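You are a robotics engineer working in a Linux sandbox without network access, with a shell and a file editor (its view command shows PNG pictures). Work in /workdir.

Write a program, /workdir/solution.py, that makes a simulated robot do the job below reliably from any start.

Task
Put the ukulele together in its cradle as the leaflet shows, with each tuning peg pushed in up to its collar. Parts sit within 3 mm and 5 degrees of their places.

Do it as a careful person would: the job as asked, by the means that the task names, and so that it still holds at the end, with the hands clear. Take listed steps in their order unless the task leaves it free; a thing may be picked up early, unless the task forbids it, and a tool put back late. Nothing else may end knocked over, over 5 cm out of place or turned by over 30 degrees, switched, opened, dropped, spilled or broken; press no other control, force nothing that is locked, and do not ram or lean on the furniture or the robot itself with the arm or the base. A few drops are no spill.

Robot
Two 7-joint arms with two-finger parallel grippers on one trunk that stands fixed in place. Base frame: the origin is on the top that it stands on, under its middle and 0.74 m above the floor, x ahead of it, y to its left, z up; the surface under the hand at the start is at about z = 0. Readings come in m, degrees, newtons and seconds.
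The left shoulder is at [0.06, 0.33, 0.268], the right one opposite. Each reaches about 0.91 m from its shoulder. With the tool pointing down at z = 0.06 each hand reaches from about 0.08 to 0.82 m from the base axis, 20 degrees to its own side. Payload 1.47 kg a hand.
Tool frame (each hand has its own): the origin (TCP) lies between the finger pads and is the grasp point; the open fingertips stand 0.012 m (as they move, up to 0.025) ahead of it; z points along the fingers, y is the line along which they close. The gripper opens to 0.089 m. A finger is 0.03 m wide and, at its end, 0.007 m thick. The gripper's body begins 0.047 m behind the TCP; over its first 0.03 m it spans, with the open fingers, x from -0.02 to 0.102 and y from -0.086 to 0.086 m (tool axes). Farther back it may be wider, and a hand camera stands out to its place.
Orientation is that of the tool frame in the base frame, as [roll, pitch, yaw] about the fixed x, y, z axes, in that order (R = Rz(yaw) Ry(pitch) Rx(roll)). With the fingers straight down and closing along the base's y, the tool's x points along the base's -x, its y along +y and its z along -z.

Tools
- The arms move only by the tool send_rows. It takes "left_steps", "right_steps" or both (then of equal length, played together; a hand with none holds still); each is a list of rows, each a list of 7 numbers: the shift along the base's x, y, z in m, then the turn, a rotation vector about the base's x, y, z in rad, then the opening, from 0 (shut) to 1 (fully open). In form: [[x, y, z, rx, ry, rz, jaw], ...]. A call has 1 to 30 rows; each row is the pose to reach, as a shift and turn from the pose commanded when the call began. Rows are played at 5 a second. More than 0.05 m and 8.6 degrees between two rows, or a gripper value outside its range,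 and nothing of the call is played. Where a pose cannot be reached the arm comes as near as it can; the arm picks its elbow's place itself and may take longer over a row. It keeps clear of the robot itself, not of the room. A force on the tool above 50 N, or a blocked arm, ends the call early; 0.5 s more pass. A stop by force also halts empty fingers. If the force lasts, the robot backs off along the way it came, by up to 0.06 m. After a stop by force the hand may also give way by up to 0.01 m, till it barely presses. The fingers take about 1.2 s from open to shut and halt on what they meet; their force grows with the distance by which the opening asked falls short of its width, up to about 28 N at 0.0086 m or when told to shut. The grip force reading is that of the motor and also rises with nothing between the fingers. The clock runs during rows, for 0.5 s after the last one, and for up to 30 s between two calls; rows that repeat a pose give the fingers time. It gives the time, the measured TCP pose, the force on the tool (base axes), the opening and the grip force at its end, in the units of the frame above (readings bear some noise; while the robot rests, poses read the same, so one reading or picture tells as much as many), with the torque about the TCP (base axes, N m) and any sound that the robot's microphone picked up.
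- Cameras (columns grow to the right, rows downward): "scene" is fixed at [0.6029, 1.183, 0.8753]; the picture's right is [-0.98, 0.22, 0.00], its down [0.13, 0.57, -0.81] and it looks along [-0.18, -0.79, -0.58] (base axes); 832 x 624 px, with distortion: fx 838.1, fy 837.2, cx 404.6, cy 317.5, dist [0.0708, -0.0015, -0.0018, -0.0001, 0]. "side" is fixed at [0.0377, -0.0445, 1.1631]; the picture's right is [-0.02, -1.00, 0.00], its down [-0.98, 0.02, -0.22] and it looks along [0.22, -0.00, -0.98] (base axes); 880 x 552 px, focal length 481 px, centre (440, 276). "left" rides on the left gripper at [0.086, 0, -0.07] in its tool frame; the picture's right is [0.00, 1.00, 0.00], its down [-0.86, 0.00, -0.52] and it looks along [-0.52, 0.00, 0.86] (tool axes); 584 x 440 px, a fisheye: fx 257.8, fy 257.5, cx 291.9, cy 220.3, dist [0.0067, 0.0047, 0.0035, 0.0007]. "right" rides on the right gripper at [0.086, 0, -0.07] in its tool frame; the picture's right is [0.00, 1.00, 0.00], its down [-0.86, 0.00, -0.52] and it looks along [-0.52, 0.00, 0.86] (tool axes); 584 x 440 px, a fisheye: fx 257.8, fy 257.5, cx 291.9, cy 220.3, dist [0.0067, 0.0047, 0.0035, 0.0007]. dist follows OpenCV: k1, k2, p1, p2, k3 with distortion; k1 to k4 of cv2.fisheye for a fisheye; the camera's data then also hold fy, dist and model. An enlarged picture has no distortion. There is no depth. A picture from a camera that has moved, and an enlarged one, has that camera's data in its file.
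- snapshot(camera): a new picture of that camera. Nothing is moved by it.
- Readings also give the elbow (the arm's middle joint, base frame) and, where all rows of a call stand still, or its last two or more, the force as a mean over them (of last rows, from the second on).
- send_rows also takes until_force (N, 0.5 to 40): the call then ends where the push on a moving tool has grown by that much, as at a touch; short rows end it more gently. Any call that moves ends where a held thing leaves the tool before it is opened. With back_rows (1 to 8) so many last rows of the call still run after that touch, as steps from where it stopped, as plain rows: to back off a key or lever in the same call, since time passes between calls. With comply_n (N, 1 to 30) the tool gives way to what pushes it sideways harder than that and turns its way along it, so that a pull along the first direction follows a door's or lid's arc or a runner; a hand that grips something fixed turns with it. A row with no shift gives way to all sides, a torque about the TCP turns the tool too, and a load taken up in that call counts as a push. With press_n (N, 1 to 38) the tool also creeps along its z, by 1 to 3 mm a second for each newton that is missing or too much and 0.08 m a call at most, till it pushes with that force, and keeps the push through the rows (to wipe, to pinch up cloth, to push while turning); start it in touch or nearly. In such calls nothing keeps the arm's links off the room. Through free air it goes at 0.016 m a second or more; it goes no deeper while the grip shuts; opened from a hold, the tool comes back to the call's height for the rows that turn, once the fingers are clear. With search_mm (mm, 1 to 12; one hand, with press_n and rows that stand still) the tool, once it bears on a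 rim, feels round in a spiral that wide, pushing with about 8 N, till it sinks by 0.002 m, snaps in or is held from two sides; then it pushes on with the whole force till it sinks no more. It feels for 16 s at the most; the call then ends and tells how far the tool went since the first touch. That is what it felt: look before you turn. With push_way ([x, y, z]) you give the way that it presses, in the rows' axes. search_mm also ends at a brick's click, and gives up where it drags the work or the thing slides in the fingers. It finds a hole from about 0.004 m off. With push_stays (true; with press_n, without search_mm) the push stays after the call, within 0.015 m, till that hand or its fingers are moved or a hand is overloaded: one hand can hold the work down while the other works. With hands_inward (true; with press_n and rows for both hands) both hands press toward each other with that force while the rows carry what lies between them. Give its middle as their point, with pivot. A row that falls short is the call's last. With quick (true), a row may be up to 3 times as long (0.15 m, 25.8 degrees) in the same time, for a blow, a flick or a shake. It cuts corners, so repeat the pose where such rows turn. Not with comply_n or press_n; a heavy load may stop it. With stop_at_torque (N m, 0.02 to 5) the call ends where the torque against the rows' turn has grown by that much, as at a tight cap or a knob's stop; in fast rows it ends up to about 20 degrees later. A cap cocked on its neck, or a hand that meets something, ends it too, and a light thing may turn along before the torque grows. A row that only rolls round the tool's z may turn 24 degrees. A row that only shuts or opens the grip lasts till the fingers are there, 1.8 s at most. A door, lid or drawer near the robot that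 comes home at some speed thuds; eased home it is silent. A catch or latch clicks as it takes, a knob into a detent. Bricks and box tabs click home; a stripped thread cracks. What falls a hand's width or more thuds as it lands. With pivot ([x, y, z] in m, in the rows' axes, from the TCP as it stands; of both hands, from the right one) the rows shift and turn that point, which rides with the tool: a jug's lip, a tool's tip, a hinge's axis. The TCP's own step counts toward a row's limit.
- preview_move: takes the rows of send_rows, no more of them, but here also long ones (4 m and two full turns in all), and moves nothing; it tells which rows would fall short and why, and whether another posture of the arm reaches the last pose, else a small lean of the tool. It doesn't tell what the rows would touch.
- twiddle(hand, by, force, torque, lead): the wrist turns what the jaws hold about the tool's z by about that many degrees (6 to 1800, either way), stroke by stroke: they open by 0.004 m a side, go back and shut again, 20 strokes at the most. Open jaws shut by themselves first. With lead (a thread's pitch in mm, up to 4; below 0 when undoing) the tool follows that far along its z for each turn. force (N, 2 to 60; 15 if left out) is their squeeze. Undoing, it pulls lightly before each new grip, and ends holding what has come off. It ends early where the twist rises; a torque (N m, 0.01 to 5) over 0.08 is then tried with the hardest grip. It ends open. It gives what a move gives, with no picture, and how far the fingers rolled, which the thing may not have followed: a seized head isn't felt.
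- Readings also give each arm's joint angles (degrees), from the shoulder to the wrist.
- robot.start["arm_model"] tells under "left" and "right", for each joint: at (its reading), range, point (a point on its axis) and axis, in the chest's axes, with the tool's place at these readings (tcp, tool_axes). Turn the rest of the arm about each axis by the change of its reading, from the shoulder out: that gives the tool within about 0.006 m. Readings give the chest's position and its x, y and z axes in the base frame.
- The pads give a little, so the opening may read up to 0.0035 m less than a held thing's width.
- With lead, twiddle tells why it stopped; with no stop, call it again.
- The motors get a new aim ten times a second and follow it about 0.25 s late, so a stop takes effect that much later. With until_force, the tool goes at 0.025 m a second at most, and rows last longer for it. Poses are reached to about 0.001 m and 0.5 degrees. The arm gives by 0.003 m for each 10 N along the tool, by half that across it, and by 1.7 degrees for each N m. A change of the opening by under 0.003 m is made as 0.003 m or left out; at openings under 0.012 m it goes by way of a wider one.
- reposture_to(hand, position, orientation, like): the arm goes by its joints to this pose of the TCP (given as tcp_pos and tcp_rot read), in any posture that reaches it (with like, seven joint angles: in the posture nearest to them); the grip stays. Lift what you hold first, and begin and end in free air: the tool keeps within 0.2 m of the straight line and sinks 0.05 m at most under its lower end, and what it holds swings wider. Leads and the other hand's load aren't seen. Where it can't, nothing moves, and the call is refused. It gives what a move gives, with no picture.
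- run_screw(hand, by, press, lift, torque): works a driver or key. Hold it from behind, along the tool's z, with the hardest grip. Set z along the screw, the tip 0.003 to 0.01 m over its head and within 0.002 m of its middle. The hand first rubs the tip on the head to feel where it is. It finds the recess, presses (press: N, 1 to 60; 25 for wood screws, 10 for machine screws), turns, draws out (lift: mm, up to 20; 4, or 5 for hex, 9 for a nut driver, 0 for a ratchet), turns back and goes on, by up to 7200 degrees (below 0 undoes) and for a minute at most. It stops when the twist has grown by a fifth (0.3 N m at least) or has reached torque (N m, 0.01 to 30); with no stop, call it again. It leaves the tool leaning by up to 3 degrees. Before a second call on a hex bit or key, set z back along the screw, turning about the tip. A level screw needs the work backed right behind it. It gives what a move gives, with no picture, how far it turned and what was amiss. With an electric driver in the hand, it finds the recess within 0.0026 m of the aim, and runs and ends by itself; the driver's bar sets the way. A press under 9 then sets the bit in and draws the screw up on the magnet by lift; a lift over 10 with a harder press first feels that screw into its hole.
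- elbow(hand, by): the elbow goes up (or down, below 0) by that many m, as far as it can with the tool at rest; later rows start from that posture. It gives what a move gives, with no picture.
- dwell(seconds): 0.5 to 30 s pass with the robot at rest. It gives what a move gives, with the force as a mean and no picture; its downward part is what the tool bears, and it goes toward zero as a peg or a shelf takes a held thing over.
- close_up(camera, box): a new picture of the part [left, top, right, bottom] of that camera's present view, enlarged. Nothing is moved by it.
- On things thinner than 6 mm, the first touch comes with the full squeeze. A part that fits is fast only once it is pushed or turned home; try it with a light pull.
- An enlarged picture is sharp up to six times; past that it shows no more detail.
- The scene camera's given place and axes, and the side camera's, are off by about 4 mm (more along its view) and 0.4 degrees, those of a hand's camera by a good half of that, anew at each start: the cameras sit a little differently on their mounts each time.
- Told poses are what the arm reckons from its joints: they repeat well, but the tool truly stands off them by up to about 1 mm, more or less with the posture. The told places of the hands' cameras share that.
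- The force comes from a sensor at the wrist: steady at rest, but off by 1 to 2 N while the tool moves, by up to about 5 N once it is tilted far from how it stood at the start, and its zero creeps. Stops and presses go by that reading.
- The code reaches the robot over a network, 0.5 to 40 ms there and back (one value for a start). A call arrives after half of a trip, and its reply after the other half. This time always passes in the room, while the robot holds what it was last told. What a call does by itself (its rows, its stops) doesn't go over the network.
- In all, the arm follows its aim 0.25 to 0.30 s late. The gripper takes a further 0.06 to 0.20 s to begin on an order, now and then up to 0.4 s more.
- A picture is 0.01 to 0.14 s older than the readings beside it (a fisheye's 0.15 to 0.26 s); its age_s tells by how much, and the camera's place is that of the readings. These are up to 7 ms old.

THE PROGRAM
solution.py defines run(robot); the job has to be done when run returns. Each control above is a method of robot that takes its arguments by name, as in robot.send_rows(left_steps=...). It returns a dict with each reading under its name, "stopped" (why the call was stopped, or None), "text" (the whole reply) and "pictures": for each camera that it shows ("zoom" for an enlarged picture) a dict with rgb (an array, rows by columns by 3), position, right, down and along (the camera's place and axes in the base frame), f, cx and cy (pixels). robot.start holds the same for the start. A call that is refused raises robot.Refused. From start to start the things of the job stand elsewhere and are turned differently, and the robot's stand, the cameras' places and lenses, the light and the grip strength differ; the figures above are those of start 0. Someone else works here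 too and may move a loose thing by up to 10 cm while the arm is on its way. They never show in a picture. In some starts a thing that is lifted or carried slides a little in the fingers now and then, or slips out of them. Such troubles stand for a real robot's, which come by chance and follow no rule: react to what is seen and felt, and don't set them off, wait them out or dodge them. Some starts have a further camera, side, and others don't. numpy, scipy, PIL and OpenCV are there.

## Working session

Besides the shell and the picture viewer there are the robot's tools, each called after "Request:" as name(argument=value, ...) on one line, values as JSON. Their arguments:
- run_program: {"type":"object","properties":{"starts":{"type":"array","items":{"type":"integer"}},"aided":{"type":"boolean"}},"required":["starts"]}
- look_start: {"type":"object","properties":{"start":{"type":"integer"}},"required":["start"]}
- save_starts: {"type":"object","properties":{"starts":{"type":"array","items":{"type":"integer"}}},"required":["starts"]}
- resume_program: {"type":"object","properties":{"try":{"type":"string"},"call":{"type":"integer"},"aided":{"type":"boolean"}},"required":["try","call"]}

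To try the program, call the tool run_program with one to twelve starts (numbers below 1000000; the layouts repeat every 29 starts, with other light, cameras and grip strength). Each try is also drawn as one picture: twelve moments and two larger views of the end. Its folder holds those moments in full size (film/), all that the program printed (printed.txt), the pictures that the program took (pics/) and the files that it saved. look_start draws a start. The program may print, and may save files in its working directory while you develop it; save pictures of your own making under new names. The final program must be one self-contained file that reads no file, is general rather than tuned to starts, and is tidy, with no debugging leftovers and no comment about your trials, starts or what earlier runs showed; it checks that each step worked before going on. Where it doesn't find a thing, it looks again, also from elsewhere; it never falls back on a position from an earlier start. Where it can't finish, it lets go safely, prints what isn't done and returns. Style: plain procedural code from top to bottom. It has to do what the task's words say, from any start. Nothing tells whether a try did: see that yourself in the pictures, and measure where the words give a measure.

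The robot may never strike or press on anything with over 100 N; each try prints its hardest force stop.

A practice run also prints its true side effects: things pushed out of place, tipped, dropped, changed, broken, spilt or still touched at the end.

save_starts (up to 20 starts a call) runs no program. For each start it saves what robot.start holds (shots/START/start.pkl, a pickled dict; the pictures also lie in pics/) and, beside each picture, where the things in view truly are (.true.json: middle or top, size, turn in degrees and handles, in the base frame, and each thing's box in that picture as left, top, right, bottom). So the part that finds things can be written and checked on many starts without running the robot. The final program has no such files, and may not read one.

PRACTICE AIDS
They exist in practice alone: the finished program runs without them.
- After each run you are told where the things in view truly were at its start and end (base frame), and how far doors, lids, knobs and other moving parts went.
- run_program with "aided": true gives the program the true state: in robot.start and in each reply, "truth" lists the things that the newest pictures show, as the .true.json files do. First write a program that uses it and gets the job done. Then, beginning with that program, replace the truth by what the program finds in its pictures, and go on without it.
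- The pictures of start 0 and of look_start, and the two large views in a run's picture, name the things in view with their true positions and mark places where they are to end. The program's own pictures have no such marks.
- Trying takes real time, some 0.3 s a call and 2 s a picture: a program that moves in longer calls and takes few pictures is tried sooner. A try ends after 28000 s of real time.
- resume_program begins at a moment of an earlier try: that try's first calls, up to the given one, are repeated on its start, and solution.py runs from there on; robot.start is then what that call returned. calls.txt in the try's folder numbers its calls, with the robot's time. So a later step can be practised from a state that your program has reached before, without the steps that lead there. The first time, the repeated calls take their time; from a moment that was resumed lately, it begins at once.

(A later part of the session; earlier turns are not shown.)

```bash
cd /workdir && cat src/f_room.py src/g_move.py src/h_survey.py
```

```text
# ---------------------------------------------------------------- keeping clear

SAFE_HEIGHT = 0.105
# Balls (x, y, z, radius) that cover the links from the shoulder, from the elbow and from the wrist on.
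LINK_BALLS = [np.array(balls) * MM for balls in (
    [(0, 0, 0, 60), (0, 80, 0, 62), (0, 65, 90, 58), (0, 0, 130, 55), (0, 0, 210, 60)],
    [(0, 0, 0, 62), (0, -50, 0, 52), (-78, -30, 60, 62), (-78, 0, 130, 50), (-78, 0, 200, 50), (-78, 20, 270, 55)],
    [(0, 0, 0, 52), (0, 40, 0, 45), (-76, 0, -23, 50), (-76, 0, 37, 48), (-76, 0, 87, 48), (-76, 0, 127, 50)])]


def fingertip(opening):
    """How far the fingertips stand ahead of the TCP, in mm; the fingers swing on links."""
    return np.sqrt(55 ** 2 - (opening / 2 - 9.035) ** 2) - 30.04


@functools.lru_cache(maxsize=None)
def gripper_model(width, spare=0.0, margin=0.0):
    """The gripper in its tool frame, with the room its fingers sweep as they open from width by spare mm a side."""
    tip = max(fingertip(width), fingertip(width + 2 * spare)) + margin
    root, inner, outer = fingertip(width + 2 * spare) - 38, width / 2 - margin, width / 2 + spare + margin
    pieces = [solid(corners(both(15 + margin), (side * inner, side * (outer + 7)), (root, tip))
                    + corners(both(9 + margin), [side * (outer + 13)], (root, tip - 8)), False) for side in both(1)]
    pieces += [solid(corners(both(19), (side * inner, side * (outer + 17)), [root])
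                     + corners(both(19), [side * (outer + 42)], (root - 23, -77))
                     + corners(both(19), [0], (-62, -77)), False) for side in both(1)]
    pieces += [solid(corners(both(20), both(47), [-47]) + corners(both(38), both(50), (-110, -150)), False),
               block((0, 104), both(16), (-125, -53), False), block((-55, 0), both(16), (-110, -72), False)]
    return model_of(pieces)


def stand_model(arms):
    """What is fixed of the robot: the camera pole with its foot and clamp, and the pedestals of the arms."""
    pieces = [turned([(53, 0), (53, 45), (40, 85)], drawn=False), block((-80, 72), both(28), (85, 122), False),
              solid(circle(18, (0, 0, 120)) + circle(18, (-180, 0, 760)), False)]
    return model_of(pieces + [turned([(74, -5), (74, 270)], arm.shoulder * [1, 1, 0] / MM, drawn=False) for arm in arms])


def distance_to(model, points):
    """How far points in a model's frame lie outside its solids (a little less than the true distance)."""
    listed = points.reshape(-1, 3).T
    distances = [(planes[:, :3] @ listed + planes[:, 3:]).max(axis=0) for planes in model.solids]
    return np.min(distances, axis=0).reshape(points.shape[:-1])


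def outside_box(kind, pose, points):
    planes = kind.model.box @ inv(pose)
    return (planes[:, :3] @ points.reshape(-1, 3).T + planes[:, 3:]).max(axis=0).reshape(points.shape[:-1])


def hand_balls(arm):
    """Balls (centre and radius, in the tool frame) that cover the gripper and its load."""
    half = arm.opening / 2
    balls = [(85, 0, -75, 25), (50, 0, -100, 25), (-35, 0, -90, 25), (0, 0, -75, 45)]
    balls += [ball for side in both(1) for ball in ((0, side * (half + 16), -52, 30), (0, side * (half + 4), 0, 22))]
    balls = np.array(balls) * MM
    if arm.load:
        points = apply(arm.hold, thinned(arm.load.kind.model.skin, 20 * MM))
        balls = np.vstack([balls, np.c_[points, np.full(len(points), 12 * MM)]])
    return balls


def all_balls(arm, joints, hand):
    """Centres, for each set of joints, and radii of the balls that cover the arm's links, then of the hand's."""
    axes, places = link_frames(arm, joints)
    groups = zip([*LINK_BALLS, hand], axes, [arm.shoulder[None], *places])
    centres = [balls[:, :3] @ turning.transpose(0, 2, 1) + place[:, None] for balls, turning, place in groups]
    return np.concatenate(centres, axis=1), np.vstack([*LINK_BALLS, hand])[:, 3]


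def other_arm(cell, arm):
    return cell.arms[arm is cell.arms[0]]


def room_in_walls(cell, centres, radii, aloft):
    """How far balls are from the walls, the leaflet and the things on the table."""
    gaps = [centres[..., 2] - (0.065 if aloft else 0.025), cell.far[0] - centres[..., 0], centres[..., 1] - cell.near[1]]
    gaps += [distance_to(thing.kind.model, apply(inv(thing.pose), centres)) for thing in named(cell, "leaflet")]
    gaps += [outside_box(thing.kind, thing.pose, centres) - 0.01 for thing in named(cell, "body") + named(cell, "neck")]
    return (np.min(gaps, axis=0) - radii).min(axis=1)


def room(cell, arm, joints, beside, aloft=False):
    """The clearance of the arm for each set of joints: from the robot itself, and from the room.

    beside lists postures of the other arm. Fingers and load count only where they have to stay aloft.
    """
    other, links = other_arm(cell, arm), slice(None if aloft else sum(map(len, LINK_BALLS)))
    centres, radii = all_balls(arm, joints, hand_balls(arm)[:None if aloft else 4])
    theirs, their_radii = all_balls(other, beside, hand_balls(other))
    apart = cdist(theirs.reshape(-1, 3), centres.reshape(-1, 3)) - np.tile(their_radii, len(theirs))[:, None]
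    robot = np.minimum(apart.min(axis=0).reshape(len(centres), -1) - 0.02, distance_to(cell.stand, centres))
    robot[:, :5] = 1
    robot[:, 10:] = np.minimum(robot[:, 10:], (norm(centres[:, 10:, None] - centres[:, None, :5]) - radii[:5]).min(axis=2))
    return np.array([(robot - radii).min(axis=1), room_in_walls(cell, centres[:, links], radii[links], aloft)])


def room_aloft(cell, arm, joints):
    return room(cell, arm, joints, other_arm(cell, arm).joints, True).min(axis=0)


def bend_between(first, second):
    """How different two postures are, in degrees; near the upright, only the sum of joints 1 and 3 counts."""
    change = np.asarray(second) - first
    return norm(np.stack([change[..., 0] + change[..., 2], norm(change * [0.3, 1, 0.3, 1, 1, 1, 1])], axis=-1))


def best_posture(cell, arm, pose, like=None, beside=None, spacing=4):
    """The joint angles that reach the pose most comfortably, as (cost, joints); the cost is infinite if none do."""
    joints = postures(arm, pose, spacing)
    if not len(joints):
        return np.inf, None
    robot, walls = room(cell, arm, joints, other_arm(cell, arm).parked if beside is None else beside)
    # With its forearm rolled over, the arm swings its elbow out by itself, so it needs room for that.
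    for rolled in joints[:, 4] > 125, joints[:, 4] < -125:
        walls[rolled] = walls[rolled].min(initial=1)
    clear = np.minimum(robot, walls)
    cost = np.abs(joints[:, [2, 4]]).sum(axis=1) / 120 + np.maximum(0, joints[:, 3] - 125) / 25
    cost += 3 * (np.abs(joints[:, 4]) > 100) + np.maximum(0, np.abs(joints[:, [2, 6]]) - [50, 145]).sum(axis=1) / 30
    cost += np.where(clear < 0.002, np.inf, np.maximum(0, 1.7 - clear / 0.025) ** 2)
    best = np.argmin(cost if like is None else cost + bend_between(like, joints) / 20)
    return cost[best], joints[best]


def way_cost(cell, arm, start, end):
    """What it costs to go straight from one set of joint angles to another; infinite if the way is not clear."""
    clear = room_aloft(cell, arm, np.linspace(start, end, 4 + int(np.abs(end - start).max() / 5)))
    if clear.min() < min(0.015, clear[0] - 0.003, clear[-1] - 0.003):
        return np.inf
    return 1 + np.abs(end - start).max() / 180 + 60 * max(0, min(0.04, clear[0], clear[-1]) - clear.min())


# ---------------------------------------------------------------- moving and looking

CAMERA_AXES = np.array([[0, 1, 0], [-0.856, 0, -0.517], [-0.517, 0, 0.856]])
CAMERA_PLACE = np.array([0.086, 0.0, -0.07])
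WIDE_BOX = [157, 0, 427, 270]
# How far off and how high above the work a watching hand may stand, and how far it then leans.
WATCH_POSTS = [(0.1, 0.08, 25), (0.14, 0.08, 35), (0.12, 0.13, 20), (0.18, 0.12, 35), (0.12, 0.22, 5), (0.2, 0.22, 20)]


def take_readings(cell, reply):
    for arm in cell.arms:
        arm.tool = shift(*reply[arm.name + "_tcp_pos"])
        arm.tool[:3, :3] = Rotation.from_euler("xyz", reply[arm.name + "_tcp_rot"], degrees=True).as_matrix()
        arm.joints = np.array(reply[arm.name + "_joint angles"], float)
        arm.force = np.array(reply[arm.name + "_wrist_force"], float)
        arm.opening = reply[arm.name + "_opening"] / MM
        # The joints move in small steps, so the readings scatter about the pose that was commanded.
        scatter = np.clip(0.75 * step_between(arm.tool, arm.aim), *both(spread(0.5, 0.15)))
        arm.aim = nudged(arm.tool, scatter)
    for arm in cell.arms:
        if arm.load:
            arm.load.pose = arm.tool @ arm.hold
            if arm.opening < arm.least_opening:
                lost, arm.load = arm.load, None
                lost.strayed = True
                raise RuntimeError(f"the {lost.name} slipped out of the fingers")
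    return reply.get("stopped")


def send(cell, arm, steps, other_steps=None, **options):
    """Play steps, each a shift and turn from the commanded pose; tells why they were stopped, if they were."""
    for each, its_steps in (arm, steps), (other_arm(cell, arm), other_steps):
        if its_steps is not None:
            options[each.name + "_steps"] = [[*map(float, step), float(each.jaw / FULL_OPENING)] for step in its_steps]
            each.aim = nudged(each.aim, its_steps[-1])
    return take_readings(cell, cell.robot.send_rows(**options))


def glide(cell, arm, pose, pace=25.0, **options):
    """Move straight to a pose, by pace mm a row."""
    distance, angle = gap(arm.aim, pose)
    count = int(np.clip(np.ceil(max(distance / pace, angle / 6)), 1, 28))
    shares = np.minimum(np.arange(1, count + 3) / count, 1)
    return send(cell, arm, np.outer(shares, step_between(arm.aim, pose)), **options)


def balk(cell, arm, pose, message):
    """Give up the present attempt, and keep later plans away from this pose of the tool."""
    cell.balked.append((arm, shift(z=-0.04) @ pose, (100, 35)))
    raise RuntimeError(f"the {arm.name} arm {message}")


def move(cell, arm, pose, pace=25.0):
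    stopped = glide(cell, arm, pose, pace)
    if stopped or max(gap(arm.tool, pose)) > 4:
        balk(cell, arm, pose, f"did not arrive: {stopped}")


def set_jaw(cell, arm, opening):
    arm.jaw = min(opening, FULL_OPENING)
    send(cell, arm, np.zeros((3, 6)))


def raised(arm, pose):
    """The pose lifted until hand and load pass over all that lies on the table."""
    balls = hand_balls(arm)
    return shift(z=max(0, SAFE_HEIGHT - np.min(apply(pose, balls[:, :3])[:, 2] - balls[:, 3]))) @ pose


def looking(x, y, z, heading, lean=0):
    """The tool pointing down at a place, with its camera looking toward the heading."""
    return shift(x, y, z) @ turn("z", heading) @ turn("y", -lean) @ POINTING_DOWN


def route(cell, arm, goal):
    """The sets of joint angles by way of which the arm reaches the goal in the clear."""
    if way_cost(cell, arm, arm.joints, goal) < 3:
        return [goal]
    for count in 2, 6, 12:
        stops, size = [arm.joints, goal, arm.parked], (30 * count, 7)
        for end in arm.joints, goal:
            around = np.clip(cell.chance.normal(end, 8 + count, size), *(arm.limits.T - np.array(both(JOINT_MARGINS))))
            stops += list(around[np.argsort(-room_aloft(cell, arm, around))[:count]])
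        ends = np.where(cell.chance.random(size) < cell.chance.random((size[0], 1)), arm.joints, goal)
        between = ends + (arm.parked - ends) * np.clip(cell.chance.uniform(-0.5, 1.3, size), 0, 1)
        stops += list(between[room_aloft(cell, arm, between) > 0.03][:5 * count])
        costs = np.zeros((len(stops), len(stops)))
        for i, j in itertools.combinations(range(len(stops)), 2):
            costs[i, j] = way_cost(cell, arm, stops[i], stops[j])
        following = shortest_path(costs, directed=False, indices=1, return_predecessors=True)[1]
        way = [following[0]]
        while way[-1] > 1:
            way.append(following[way[-1]])
        if way[-1] == 1:
            return [stops[i] for i in way]
    balk(cell, arm, tool_for(arm, goal), "has no clear way")


def swing(cell, arm, goal, halvings=3):
    """Go straight to a set of joint angles, in legs that are short enough for reposture_to."""
    pose, places = tool_for(arm, goal), link_frames(arm, np.linspace(arm.joints, goal, 20))[1][-1]
    strays = norm(places - np.linspace(places[0], places[-1], 20)).max()
    if strays < 0.15 and places[[0, -1], 2].min() - places[:, 2].min() < 0.035:
        angles = Rotation.from_matrix(pose[:3, :3]).as_euler("xyz", degrees=True)
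        with contextlib.suppress(cell.robot.Refused):
            reply = cell.robot.reposture_to(hand=arm.name, position=places[-1].tolist(),
                                            orientation=angles.tolist(), like=goal.tolist())
            arm.aim = pose
            if take_readings(cell, reply):
                raise RuntimeError(f"the {arm.name} arm was stopped on its way")
            return
    if not halvings:
        return move(cell, arm, pose)
    swing(cell, arm, (arm.joints + goal) / 2, halvings - 1)
    swing(cell, arm, goal, halvings - 1)


def fly(cell, arm, goal):
    """Go to a set of joint angles, over the top of everything on the table."""
    if gap(arm.tool, raised(arm, arm.tool))[0] > 3:
        glide(cell, arm, raised(arm, arm.tool))
    if gap(arm.tool, raised(arm, arm.tool))[0] > 50:
        balk(cell, arm, arm.tool, "cannot rise")
    for stop in route(cell, arm, goal):
        cell.last_flown = arm
        swing(cell, arm, stop)
    take_readings(cell, cell.robot.dwell(seconds=0.5))


def travel(cell, arm, pose, like=None):
    """Take the tool to a pose, coming from above."""
    comfort, joints = best_posture(cell, arm, raised(arm, pose), like, other_arm(cell, arm).joints, 0.5)
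    if comfort == np.inf:
        balk(cell, arm, pose, "cannot reach")
    if np.abs(joints - arm.joints).max() > 35 or norm((pose - arm.tool)[:2, 3]) > 0.04:
        fly(cell, arm, joints)
    move(cell, arm, pose)


def park(cell, arm):
    """Raise an arm out of the other's way."""
    if np.abs(arm.joints - arm.parked).max() > 5:
        fly(cell, arm, arm.parked)
    if arm.jaw < FULL_OPENING and not arm.load:
        set_jaw(cell, arm, FULL_OPENING)


def watch(cell, arm, points, working):
    """Put a free hand where its camera sees the points across the other hand's line of sight; tells if it could.

    working is the posture toward which the other arm is going to move meanwhile.
    """
    worker, middle, options = other_arm(cell, arm), points.mean(axis=0), []
    screens = [(gripper_model(round(worker.opening), 0, 2), worker.tool), *screens_for(cell, worker.load)]
    for heading, (distance, height, lean) in itertools.product(range(0, 360, 20), WATCH_POSTS):
        pose = shift(*middle) @ turn("z", heading) @ looking(-distance, 0, height, 0, lean)
        cost, joints = best_posture(cell, arm, pose, beside=[worker.joints, working])
        if cost < 4 and room(cell, arm, joints, [worker.joints, working], True).min() > 0.02:
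            hidden = hidden_by(screens, apply(pose, CAMERA_PLACE), points).mean()
            aslant = abs(unit(pose[:2, 0]) @ worker.tool[:2, 0] + 0.3)
            options.append((cost / 3 + 5 * (hidden + distance + height) + aslant, joints))
    for _, joints in sorted(options, key=lambda option: option[0]):
        if way_cost(cell, arm, arm.joints, joints) < 3:
            fly(cell, arm, joints)
            return True
    return False


def picture(cell, arm, points=None):
    """An undistorted view from a hand's camera: a wide one, or one enlarged to hold the points."""
    box = WIDE_BOX
    if points is not None:
        rays = unit((apply(inv(arm.tool), points) - CAMERA_PLACE) @ CAMERA_AXES.T)
        spots = [292, 220] + 258 * np.arccos(rays[:, 2:]) * unit(rays[:, :2])
        low, high = np.clip([spots.min(axis=0), spots.max(axis=0)], [110, 0], [474, 370])
        half = np.clip(np.max(high - low) / 2 + 14, 45, 165)
        middle = np.clip((low + high) / 2, half, np.subtract([584, 440], half + 0.01))
        box = [*map(float, middle - half), *map(float, middle + half)]
    shot = cell.robot.close_up(camera=arm.name, box=box)["pictures"]["zoom"]
    told = shift(*shot["position"])
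    told[:3, :3] = Rotation.from_matrix(np.c_[shot["right"], shot["down"], shot["along"]]).as_matrix()
    image = cv2.GaussianBlur(np.asarray(shot["rgb"], np.float32), (0, 0), 0.7)
    if points is None:
        arm.table = table_tint(image)
    return Record(arm=arm, told=told, pose=told @ arm.mount, f=shot["f"], centre=np.array([shot["cx"], shot["cy"]]) - 0.5,
                  image=image, table=arm.table, grain=4.0, open=np.ones(image.shape[:2], np.float32), fields={},
                  screens=[(gripper_model(round(each.opening), 0, 2), each.tool) for each in cell.arms])


# ---------------------------------------------------------------- the survey

LOOKOUTS = {"left": [(0.42, 0.1, 180), (0.24, 0.08, 150), (0.3, 0.14, 60), (0.42, 0.42, 180)],
            "right": [(0.45, -0.12, 180), (0.24, -0.1, 210), (0.17, -0.06, 100), (0.52, -0.34, 180), (0.3, -0.42, 160)]}
FLOORS = (0, 9, 63)


def named(cell, name):
    return [thing for thing in cell.things if thing.name == name and not thing.strayed]


def screens_for(cell, *subjects):
    """The models and poses of all known things but the subjects."""
    screens = [(thing.kind.model, thing.pose) for thing in cell.things
               if not thing.strayed and all(thing is not each for each in subjects)]
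    return screens + [(CRADLE, body.home @ shift_mm(z=-1.5)) for body in named(cell, "body") if body.home is not None]


def centre_of(thing):
    return apply(thing.pose, thing.kind.middle)


def levelled(pose, height):
    return shift(*pose[:2, 3], height) @ turn("z", np.arctan2(pose[1, 0], pose[0, 0]) / DEG)


def table_shows(views, points):
    """For each view and point, how much the picture looks like bare table there; not a number if it is out of view."""
    shares = []
    for view in views:
        spots = pixels(view, points)
        alike = likeness(view, colours_at(view.image, spots[None])[0], TABLE)
        shares.append(np.where(in_picture(view, spots) & (spots[:, 1] < 0.93 * len(view.image)), alike, np.nan))
    return np.array(shares)


def measure_table(cell):
    """Note the bare parts of the table and its extent; walls stand along its far and right edges."""
    grid = np.array(corners(np.arange(-0.2, 1.0, 0.01), np.arange(-0.9, 0.9, 0.01), [0]))
    shares = table_shows(cell.views, grid)
    bare = np.nansum(shares, axis=0) > 0.3 * np.isfinite(shares).sum(axis=0)
    bare = cv2.morphologyEx(bare.reshape(120, 180).astype(np.uint8), cv2.MORPH_OPEN, np.ones((5, 5))).ravel() > 0
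    cell.near, cell.far = np.percentile(grid[bare, :2], [0.3, 99.7], axis=0)
    cell.bare = grid[np.all(np.isnan(shares), axis=0) < (np.nan_to_num(shares).max(axis=0) > 0.5) & bare]


def sweep(cell):
    """Take fresh views of the whole table."""
    cell.views = []
    for arm in cell.arms:
        park(cell, other_arm(cell, arm))
        for x, y, heading in LOOKOUTS[arm.name]:
            travel(cell, arm, looking(x, y, 0.42, heading))
            cell.views.append(picture(cell, arm))


def circle_over(cell, arms, points):
    """Views of the points from three sides, taken by whichever of the arms gets there best."""
    tours = []
    for arm in arms:
        stops = []
        for side in (60, 180, 300):
            options = []
            for veer, x, y in itertools.product((0, -25, 25), *[(0, -0.05, 0.05, -0.14, 0.14)] * 2):
                pose = looking(*points.mean(axis=0)[:2] + (x, y), 0.26, side + veer)
                options.append((best_posture(cell, arm, pose)[0] + abs(veer) / 50 + 20 * np.hypot(x, y), pose))
            stops.append(cheapest(options))
        tours.append((sum(cost for cost, _ in stops), arm, stops))
    _, arm, stops = cheapest(tours)
    park(cell, other_arm(cell, arm))
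    for _, pose in stops:
        travel(cell, arm, pose)
        cell.views.append(picture(cell, arm, points))
    return cell.views[-len(stops):]


def calibrate_cameras(cell, body):
    for arm in cell.arms[::-1]:
        views = circle_over(cell, [arm], apply(body.pose, body.kind.hull))
        arm.mount, seen = calibrate(BODY_ON_PLATE, body.pose, views)
        body.pose = body.home = levelled(seen, body.pose[2, 3])
        for view in cell.views:
            view.pose = view.told @ view.arm.mount
        score = edge_score(BODY_ON_PLATE, seen, views)
        dbg("calibrated", arm.name, score, pstr(arm.mount), pstr(seen))
        if score < 0.6:
            raise RuntimeError("the body is not where it seemed to be")


def find(cell, things, views, floors=(0,)):
    """Give each of some like things one of the places where the views show such a thing."""
    name, kind, screens = things[0].name, things[0].kind, screens_for(cell, *things)
    found = []
    for score, pose in search(kind, views, screens, floors, tries=12 if kind.size > 0.13 else 60):
        middle = apply(pose, kind.middle)
        inside = min(distance_to(model, apply(inv(place), middle)) for model, place in [(cell.stand, np.eye(4)), *screens])
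        if np.all((cell.near < middle[:2]) & (middle[:2] < cell.far)) and inside > -0.01:
            found.append((score - 0.1 * misses_at(cell, name, middle), pose))
    found.sort(key=lambda entry: -entry[0])
    dbg("found", name, [(round(float(score), 2), (apply(pose, kind.middle) / MM).round().tolist()) for score, pose in found[:len(things) + 1]])
    for thing, (score, pose) in zip(things, found):
        if score > 0.3:
            thing.pose, thing.strayed = pose if thing.host else levelled(pose, kind.lies[0][2, 3]), False
            guess = guess_of(kind.model, thing.pose, spread(2, 3) if thing.host else spread((3, 3, 0.2), (0.1, 0.1, 2)))
            thing.pose = fit([guess], views_of(centre_of(thing), views, ())[:5] or views, screens, 3)[0].pose


def survey(cell):
    """Look over the whole table, calibrate the hand cameras on the body, and note where everything lies."""
    sweep(cell)
    measure_table(cell)
    dbg("table", cell.near, cell.far)
    for name in KINDS:
        things, views = [thing for thing in cell.things if thing.name == name], cell.views
        for rack in named(cell, "rack") if name == "peg" else ():
            views = circle_over(cell, cell.arms, apply(rack.pose, rack.kind.hull * 1.3))
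        find(cell, things, views)
        if name == "body":
            calibrate_cameras(cell, *things)


def find_again(cell, thing):
    """Look for a thing near where it was last, then all over the table; it may also lie on the ukulele."""
    if thing.pose is not None:
        around = centre_of(thing) * [1, 1, 0] + corners(both(0.12), both(0.12), [0])
        find(cell, [thing], circle_over(cell, cell.arms, around), FLOORS)
    if thing.strayed:
        sweep(cell)
        find(cell, [thing], cell.views, FLOORS)
    if thing.strayed:
        raise RuntimeError(f"the {thing.name} is nowhere to be seen")


def miss(cell, thing, message):
    """Note that a thing is not where it was thought to be, and give up the present attempt."""
    thing.strayed = True
    cell.misses.append((thing.name, centre_of(thing)))
    raise RuntimeError(message)


def misses_at(cell, name, point):
    return sum(other == name and norm(place - point) < 0.015 for other, place in cell.misses)
```

```bash
cd /workdir && cat src/i_plan.py src/j_pick.py
```

```text
# ---------------------------------------------------------------- choosing a grip

# Where each part may be pinched: (middle of the pinch, turn of the closing line from the part's y,
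# width, half length and half height of the faces pinched, handicap), all in mm and degrees.
PINCHES = {
    "brace": [((x, 0, -8), 0, 10, 16, 8, abs(x) / 20) for x in (0, 25, -25, 46, -46)],
    "neck": [((x, 0, -5), 0, 44.3 - 0.046 * x, 16, 5, abs(x - 130) / 8) for x in (130, 105, 155)],
    "soundboard": [((-51.65, 0, 3.2), 0, 62.2, 2, 3.2, 0)],
    "rosette": [((0, 0, -3), 0, 57.8, 3, 3, 0)],
    "bridge": [((0, 0, -4.5), 0, 24, 16, 4.5, 0), ((0, 0, -4.5), 90, 72, 12, 4.5, 1.5),
               ((20, 0, -4.5), 0, 24, 16, 4.5, 1.5), ((-20, 0, -4.5), 0, 24, 16, 4.5, 1.5)],
    "saddle": [((0, 0, -8), 0, 4, 19, 8, 0), ((0, 0, -8), 90, 39, 2, 8, 1.5)],
    "string guide": [((0, 0, -8), 0, 6, 18, 8, 0), ((0, 0, -8), 90, 36, 3, 8, 1.5)],
    "fretboard": [((x, 0, -2.7), 0, 40.7 - 0.048 * x, 16, 2.7, abs(x) / 25) for x in (0, 30, -30, 60, -60)],
    "peg": [((-19.5, 0, 0), 0, 21, 6, 4, 0), ((-0.8, 0, 0), 90, 54.5, 3, 3, 1.5)],
}


@functools.lru_cache(maxsize=None)
def grips_for(name):
    """All ways to hold a part: the pose of the tool in the part's frame, the width, and how poor the hold is."""
    grips = []
    for middle, closing, width, length, height, handicap in PINCHES[name]:
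        face = np.array(corners(np.linspace(-length, length, 13), [0], np.linspace(-height, height, 17))) * MM
        leans = range(0, 360, 15) if closing else [*range(-45, 46, 15), 180]
        for side, lean, aside in itertools.product((0, 180), leans, (0, 5, -5, 10, -10, 15, -15)):
            axes = turn("z", side) @ turn("y", lean) @ POINTING_DOWN
            across, _, along = apply(inv(axes), face).T / MM
            for depth in np.linspace(along.min(), along.max(), 9)[2:] + 0.01:
                covered = (np.abs(across - aside) < 15) & (along < depth)
                if covered.mean() > 0.15:
                    pinch = shift_mm(*middle) @ turn("z", closing) @ axes
                    cost = handicap + 3 * (1 - covered.mean()) + 0.006 * aside ** 2 + 0.02 * abs(aside)
                    grips.append(Record(tool=pinch @ shift_mm(aside, 0, depth - fingertip(width)), width=width, cost=cost))
    return sorted(grips, key=lambda grip: grip.cost)


def obstacles_near(cell, thing, pose):
    """Points on everything that the gripper could meet when it holds the thing at the pose."""
    points = np.vstack([cell.stand.skin] + [apply(place, model.skin) for model, place in screens_for(cell, thing)])
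    away = outside_box(thing.kind, pose, points)
    tall = points[:, 2] > apply(pose, thing.kind.hull)[:, 2].min() + np.where(away < 0.03, -0.012, 0)
    return np.vstack([points[tall & (away < 0.03)], thinned(points[tall & (away < 0.2)], 9 * MM)])


def crowding(cell, obstacles, tool, width, spare):
    """What it costs that things are near the gripper at this pose; infinite if it would touch one."""
    gripper = gripper_model(width, spare)
    hull = apply(tool, gripper.hull)
    floor = hull[:, 2].min() / MM
    if floor < 0.6 or hull[:, 0].max() > cell.far[0] - 0.01 or hull[:, 1].min() < cell.near[1] + 0.01:
        return np.inf
    clear = distance_to(gripper, apply(inv(tool), obstacles)).min(initial=1) / MM
    return np.inf if clear < 0.6 else 0.25 * max(0, 3 - min(clear, floor)) ** 2 + 0.03 * max(0, 10 - clear)


def clutter(cell, tool, width, spare):
    """The share of the fingers' room that no picture shows to be empty."""
    spots = corners(np.linspace(-16, 16, 7), [side * (width / 2 + spare + out) for side in both(1) for out in (2, 8)],
                    [fingertip(width) - 2])
    return np.mean(np.nan_to_num(table_shows(cell.views, apply(tool, np.array(spots) * MM))).max(axis=0) < 0.4)


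def tilt_of(tool):
    return np.arccos(np.clip(-tool[2, 2], -1, 1)) / DEG


def comfort(cell, arm, tool, lead_in=np.zeros(3)):
    """The best posture, as (cost, joints), for a tool pose that is reached from above and then along the lead-in."""
    cost, joints = best_posture(cell, arm, tool)
    before = joints
    for height in np.linspace(0, max(0.08, 0.145 - tool[2, 3]), 3)[0 if lead_in.any() else 1:]:
        if cost < np.inf:
            after, (strain, before) = before, best_posture(cell, arm, shift(*height * UP - lead_in) @ tool, before)
            cost = max(cost, strain) if strain < np.inf and bend_between(before, after) < 45 else np.inf
    balks = sum(hand is arm and np.all(np.less(gap(tool, pose), extent)) for hand, pose, extent in cell.balked)
    return cost + 4 * balks + 0.4 * np.any(np.greater(gap(arm.tool, tool), (120, 20))), joints


def rough_comfort(cell, arm, tool, known):
    """The cost of a tool pose's best posture, remembered in known for all poses that are much the same."""
    key = arm.name, *np.round(tool[:3] * [8, 8, 8, 60]).ravel()
    if key not in known:
        known[key] = best_posture(cell, arm, tool)[0]
    return known[key]


def plan_grip(cell, thing, onward=lambda arm, grip, limit: (0, True)):
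    """The cheapest way to pick the thing up, or None.

    onward(arm, grip, limit) gives the cost and the particulars of what follows, if that costs less than limit.
    """
    obstacles, known, options = obstacles_near(cell, thing, thing.pose), {}, []
    for twin, grip in itertools.product(thing.kind.twins, grips_for(thing.name)):
        tool = thing.pose @ twin @ grip.tool
        for arm in cell.arms if tilt_of(tool) < 50 else ():
            cost = grip.cost + (tilt_of(tool) / 25) ** 2
            options.append((cost + rough_comfort(cell, arm, tool, known), cost, arm, grip, twin, tool))
    best = Record(cost=18, arm=None)
    for rough, cost, arm, grip, twin, tool in sorted(options, key=lambda option: option[0]):
        if rough >= best.cost:
            break
        near, spare = min((crowding(cell, obstacles, tool, grip.width, spare) + handicap, spare)
                          for spare, handicap in ((4.5, 0), (2, 1)))
        rest, goal = onward(arm, grip, best.cost - rough - near) if rough + near < best.cost else (0, None)
        if goal:
            strain, joints = comfort(cell, arm, tool)
            cost += strain + near + rest + 2 * clutter(cell, tool, grip.width, spare) ** 0.5
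            if cost < best.cost:
                best = Record(cost=cost, arm=arm, grip=grip, twin=twin, tool=tool, joints=joints,
                              jaw=grip.width + 2 * spare, goal=goal)
    return best if best.arm else None


def to_places(cell, thing, places, backed=False):
    """An onward step for plan_grip: to set the thing at one of the places, each (handicap, pose).

    If it is to be pushed in from the side and backed, there has to be room for the other hand as well.
    """
    known, goals, nearby, backings = {}, {}, {}, {}

    def goal_at(arm, grip, pose):
        spot, tool = tuple(np.round(apply(pose, thing.kind.middle), 2)), pose @ grip.tool
        if spot not in nearby:
            nearby[spot] = obstacles_near(cell, thing, pose)
        goal = Record(cost=crowding(cell, nearby[spot], tool, grip.width, 3), pose=pose)
        if goal.cost < np.inf:
            strain, goal.joints = comfort(cell, arm, tool, backed * 0.04 * way_in(thing))
            goal.cost += strain
        if goal.cost < np.inf and backed:
            key = arm.name, *np.round(goal.joints / 5)
            if key not in backings:
                backings[key] = stance(cell, other_arm(cell, arm), far_faces(cell, thing), goal.joints)[0]
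            goal.cost += 0.4 * backings[key]
        return goal

    def onward(arm, grip, limit):
        best = None
        for number, (handicap, pose) in enumerate(places):
            tilt, key = tilt_of(pose @ grip.tool), (arm.name, id(grip), number)
            cost = handicap + min((tilt / 15) ** 2, 3 + tilt / 45)
            if tilt < 95 and cost < limit and cost + rough_comfort(cell, arm, pose @ grip.tool, known) < limit:
                if key not in goals:
                    goals[key] = goal_at(arm, grip, pose)
                if cost + goals[key].cost < limit:
                    limit, best = cost + goals[key].cost, goals[key]
        return limit, best

    return onward


def seats_of(thing, above=0):
    return [(0, shift_mm(z=above) @ thing.host.pose @ thing.seat @ twin) for twin in thing.kind.twins]


def way_in(thing):
    return (thing.host.pose @ thing.seat)[:3, 0] if thing.name == "peg" else -UP


def seating_of(cell, thing):
    """The onward step that seats a thing, and for each arm the grip that does it best, as (cost, arm, grip)."""
    seating = Record(onward=to_places(cell, thing, seats_of(thing, thing.drop), thing.name == "peg"), best=[])
    for arm in cell.arms:
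        best = 14, arm, None
        for grip in grips_for(thing.name):
            rest, goal = seating.onward(arm, grip, best[0] - grip.cost - 0.3)
            best = (grip.cost + rest, arm, grip) if goal else best
        seating.best += [best] if best[2] else []
    return seating


def free_places(cell, thing, grips):
    """Poses in which the thing would stand upright on bare table, away from all else, ready for one of the grips."""
    taken = [apply(pose, thinned(model.skin, 0.01)) for model, pose in screens_for(cell, thing)]
    taken += [apply(final_pose(part), thinned(part.kind.model.skin, 0.01)) for part in cell.parts]
    spots = cell.bare[np.all(np.round(cell.bare[:, :2] * 100) % 2 == 0, axis=1)]
    radius = thing.kind.size / 2 + 0.02
    bareness = np.sum(cdist(spots, cell.bare) < radius, axis=1) / (np.pi * (radius * 100) ** 2)
    clear = cdist(spots[:, :2], np.vstack(taken)[:, :2]).min(axis=1) - thing.kind.size / 2
    cost = 30 * np.maximum(0, 0.95 - bareness) + 100 * np.maximum(0, 0.04 - clear) + 30 * np.maximum(0, 0.16 - spots[:, 0])
    places = []
    for _, arm, _ in 2 * grips:
        best = np.argmin(cost + ((norm(spots - arm.shoulder * [1, 1, 0]) - 0.38) / 0.2) ** 2 + norm(spots - centre_of(thing)))
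        for heading in range(0, 360, 30):
            pose = shift(*spots[best]) @ turn("z", heading) @ shift(*-thing.kind.middle[:2], -thing.kind.hull[:, 2].min())
            poses = [pose @ twin for twin in thing.kind.twins[:4]]
            onward = min(rest + comfort(cell, each, pose @ grip.tool)[0] if tilt_of(pose @ grip.tool) < 50 else np.inf
                         for pose in poses for rest, each, grip in grips)
            places += [(cost[best] + onward - cheapest(grips)[0], pose) for pose in poses]
        cost[norm(spots - spots[best]) < 0.08] = np.inf
    return places


def final_pose(thing):
    return final_pose(thing.host) @ thing.seat if thing.host else thing.home


# ---------------------------------------------------------------- picking up

# Edge scores: above the one a fit is trusted at once, below the other it is worthless.
SURE, FAINT = 0.58, 0.32


def refit(guesses, views, screens):
    """The guesses as the views show them; the search is widened if the last of them fits poorly."""
    fits = [fit(guesses, views, screens, 2.5)]
    for width in 1, 3:
        rough = [rough_fit(each, views, screens, 20) for each in guesses[:-1]]
        rough.append(rough_fit(altered(guesses[-1], doubt=width * guesses[-1].doubt), views, screens, 20))
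        fits.append(fit(rough, views, screens, 2.5))
        best = max(fits, key=lambda fitted: sum(each.score for each in fitted))
        if best[-1].score > SURE:
            break
    return best


def guess_in_hand(arm):
    """The load may have slid between the fingers, or turned about the line of their pinch."""
    pinch = arm.tool @ shift_mm(z=fingertip(arm.opening) - 4)
    return guess_of(arm.load.kind.model, arm.load.pose, spread((3, 0.7, 2), (1.5, 6, 1)), pinch)


def lying_flat(kind, pose):
    """The nearest pose in which a thing lies flat on the table."""
    upmost = pose[:3, np.argmax(np.abs(pose[2, :3]))]
    level = nudged(pose, np.r_[0, 0, 0, np.cross(upmost * np.sign(upmost[2]), UP)])
    return shift(z=-apply(level, kind.hull)[:, 2].min()) @ level


def locate(cell, thing, views):
    screens, doubt = screens_for(cell, thing), spread(3, (8, 8, 5) if thing.kind.size < 0.1 else 3)
    best, = refit([guess_of(thing.kind.model, thing.pose, doubt)], views, screens)
    flat = lying_flat(thing.kind, best.pose)
    if gap(best.pose, flat)[0] < 4 and gap(best.pose, flat)[1] < 12 and thing.name != "peg":
        flat, = fit([guess_of(best.model, flat, spread((3, 3, 0.3), (0.05, 0.05, 5)))], views, screens, 2)
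        best = flat if flat.score > best.score - 0.1 else best
    dbg("locate", thing.name, best.score, pstr(best.pose), "moved", gap(thing.pose, best.pose))
    dbg_show("locate", views, thing.kind.model, best.pose, screens_for(cell, thing))
    if best.score < max(FAINT, SURE - 0.12 * misses_at(cell, thing.name, centre_of(thing))):
        miss(cell, thing, f"the {thing.name} is not where it was seen")
    thing.pose = best.pose


def hover_over(tool):
    return shift(z=0.025) @ tool @ shift(z=-0.03)


def step_aside(cell, arm, pose, posture):
    """Take the tool to where it looks down on a pose from the side that has more room."""
    options = [(1, raised(arm, pose))]
    for x, y in (0, 0.07), (0, -0.07), (-0.07, 0), (0.05, 0), (0, 0):
        aside = raised(arm, pose @ shift(x, y, -0.03))
        cost, joints = best_posture(cell, arm, aside, posture)
        if cost < np.inf and bend_between(posture, joints) < 70:
            options.append((-min(room_aloft(cell, arm, joints)[0], 0.02), aside))
    travel(cell, arm, cheapest(options)[1], posture)


def inspect(cell, thing, plan):
    """Measure a lying thing from two places on the way to its grip."""
    arm, near = plan.arm, hover_over(plan.tool)
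    park(cell, other_arm(cell, arm))
    set_jaw(cell, arm, plan.jaw)
    step_aside(cell, arm, near, plan.joints)
    views = [picture(cell, arm, apply(thing.pose, thing.kind.hull))]
    move(cell, arm, raised(arm, near))
    move(cell, arm, near)
    locate(cell, thing, views + [picture(cell, arm, apply(thing.pose, thing.kind.hull))])


def vantage(cell, point, arms):
    """A comfortable way for one of the arms to hover over a place, in the form of a plan to grip there."""
    best = Record(cost=np.inf)
    for arm, heading, lean in itertools.product(arms, range(0, 360, 30), (0, 20, -20)):
        hover = raised(arm, hover_over(looking(*point, heading, lean)))
        cost, joints = best_posture(cell, arm, hover)
        if cost + abs(lean) / 20 < best.cost and room_aloft(cell, arm, joints)[0] > 0.005:
            tool = shift(z=-0.025) @ hover @ shift(z=0.03)
            best = Record(cost=cost + abs(lean) / 20, arm=arm, joints=joints, tool=tool, jaw=30)
    if best.cost == np.inf:
        raise RuntimeError("no arm can look there")
    return best


def grasp(cell, thing, plan):
    """Take the thing and lift it a little; both the opening and a picture have to show that it is held as planned."""
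    arm, width = plan.arm, plan.grip.width
    closing = plan.tool[:3, 1]
    above = shift(*0.022 * unit(UP - closing * closing[2])) @ plan.tool
    set_jaw(cell, arm, plan.jaw)
    move(cell, arm, above)
    glide(cell, arm, plan.tool, 2.5, until_force=6)
    if gap(arm.tool, plan.tool)[0] > 2:
        cell.balked.append((arm, plan.tool, (12, 10)))
        glide(cell, arm, above)
        raise RuntimeError(f"the fingers met something beside the {thing.name}")
    set_jaw(cell, arm, 0)
    send(cell, arm, np.zeros((3, 6)))
    dbg("grasped", arm.opening, width, arm.force)
    if not max(1, width - 4.5) < arm.opening < width + 2:
        set_jaw(cell, arm, plan.jaw)
        move(cell, arm, above)
        raise RuntimeError(f"the fingers missed the {thing.name}")
    slide = step_between(inv(plan.grip.tool), inv(arm.tool) @ thing.pose @ plan.twin)
    arm.load, arm.hold = thing, shift(slide[0], 0, slide[2]) @ inv(plan.grip.tool)
    arm.taken_from = Record(pose=thing.pose @ plan.twin, joints=plan.joints)
    arm.least_opening = max(arm.opening - 6, arm.opening / 2)
    move(cell, arm, shift(z=0.03) @ arm.tool, 6)
    views = [picture(cell, arm, apply(thing.pose, thing.kind.hull))]
    held, = refit([guess_in_hand(arm)], views, ())
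    dbg("held", held.score, step_between(arm.hold, inv(arm.tool) @ held.pose) / spread(1, 1))
    dbg_show("held", views, held.model, held.pose, [])
    if held.score < FAINT:
        raise RuntimeError(f"the {thing.name} is not to be seen in the fingers")
    tipped, arm.hold = gap(thing.pose, held.pose)[1], inv(arm.tool) @ held.pose
    if tipped > 10:
        raise RuntimeError(f"the {thing.name} has tipped in the fingers")


def release(cell, arm):
    """Open the fingers a little and draw them up."""
    arm.load = None
    set_jaw(cell, arm, max(arm.opening + 7, 13))
    move(cell, arm, shift(z=0.02) @ arm.tool @ shift(z=-0.02), 8)


def set_down(cell, arm, place):
    """Stand the load at a place on the table, and let go."""
    tool = place.pose @ inv(arm.hold)
    travel(cell, arm, shift(z=0.025) @ tool, place.joints)
    glide(cell, arm, shift(z=-0.003) @ tool, 1, until_force=3)
    release(cell, arm)


def choose_grip(cell, thing, seating, aside):
    """A grip that takes the thing to its seat, or to a free place if it is to go aside or is far better gripped there."""
    plan = None if aside else plan_grip(cell, thing, seating.onward)
    if plan:
        plan.direct = True
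    if seating.best and (not plan or plan.cost > cheapest(seating.best)[0] + 5):
        detour = plan_grip(cell, thing, to_places(cell, thing, free_places(cell, thing, seating.best)))
        if detour and (not plan or detour.cost + max(2.5, cheapest(seating.best)[0] - 1) < plan.cost):
            plan, detour.direct = detour, False
    dbg("plan", thing.name, *([plan.arm.name, plan.direct, plan.cost, plan.grip.cost, plan.grip.width, plan.jaw, pstr(plan.grip.tool), plan.joints.round()] if plan else []))
    return plan


def pick_up(cell, thing, seating, aside=False):
    """Look closely at the thing, and take it as soon as the best grip is the one that the hand hovers over."""
    looked = None
    for _ in range(4):
        plan = choose_grip(cell, thing, seating, aside)
        if looked and not plan:
            break
        if looked and plan.arm is looked.arm and max(np.divide(gap(plan.tool, looked.tool), (40, 20))) < 1:
            grasp(cell, thing, plan)
            return plan
        looked = plan or vantage(cell, centre_of(thing), cell.arms)
        inspect(cell, thing, looked)
    raise RuntimeError(f"there is no grip on the {thing.name}")
```

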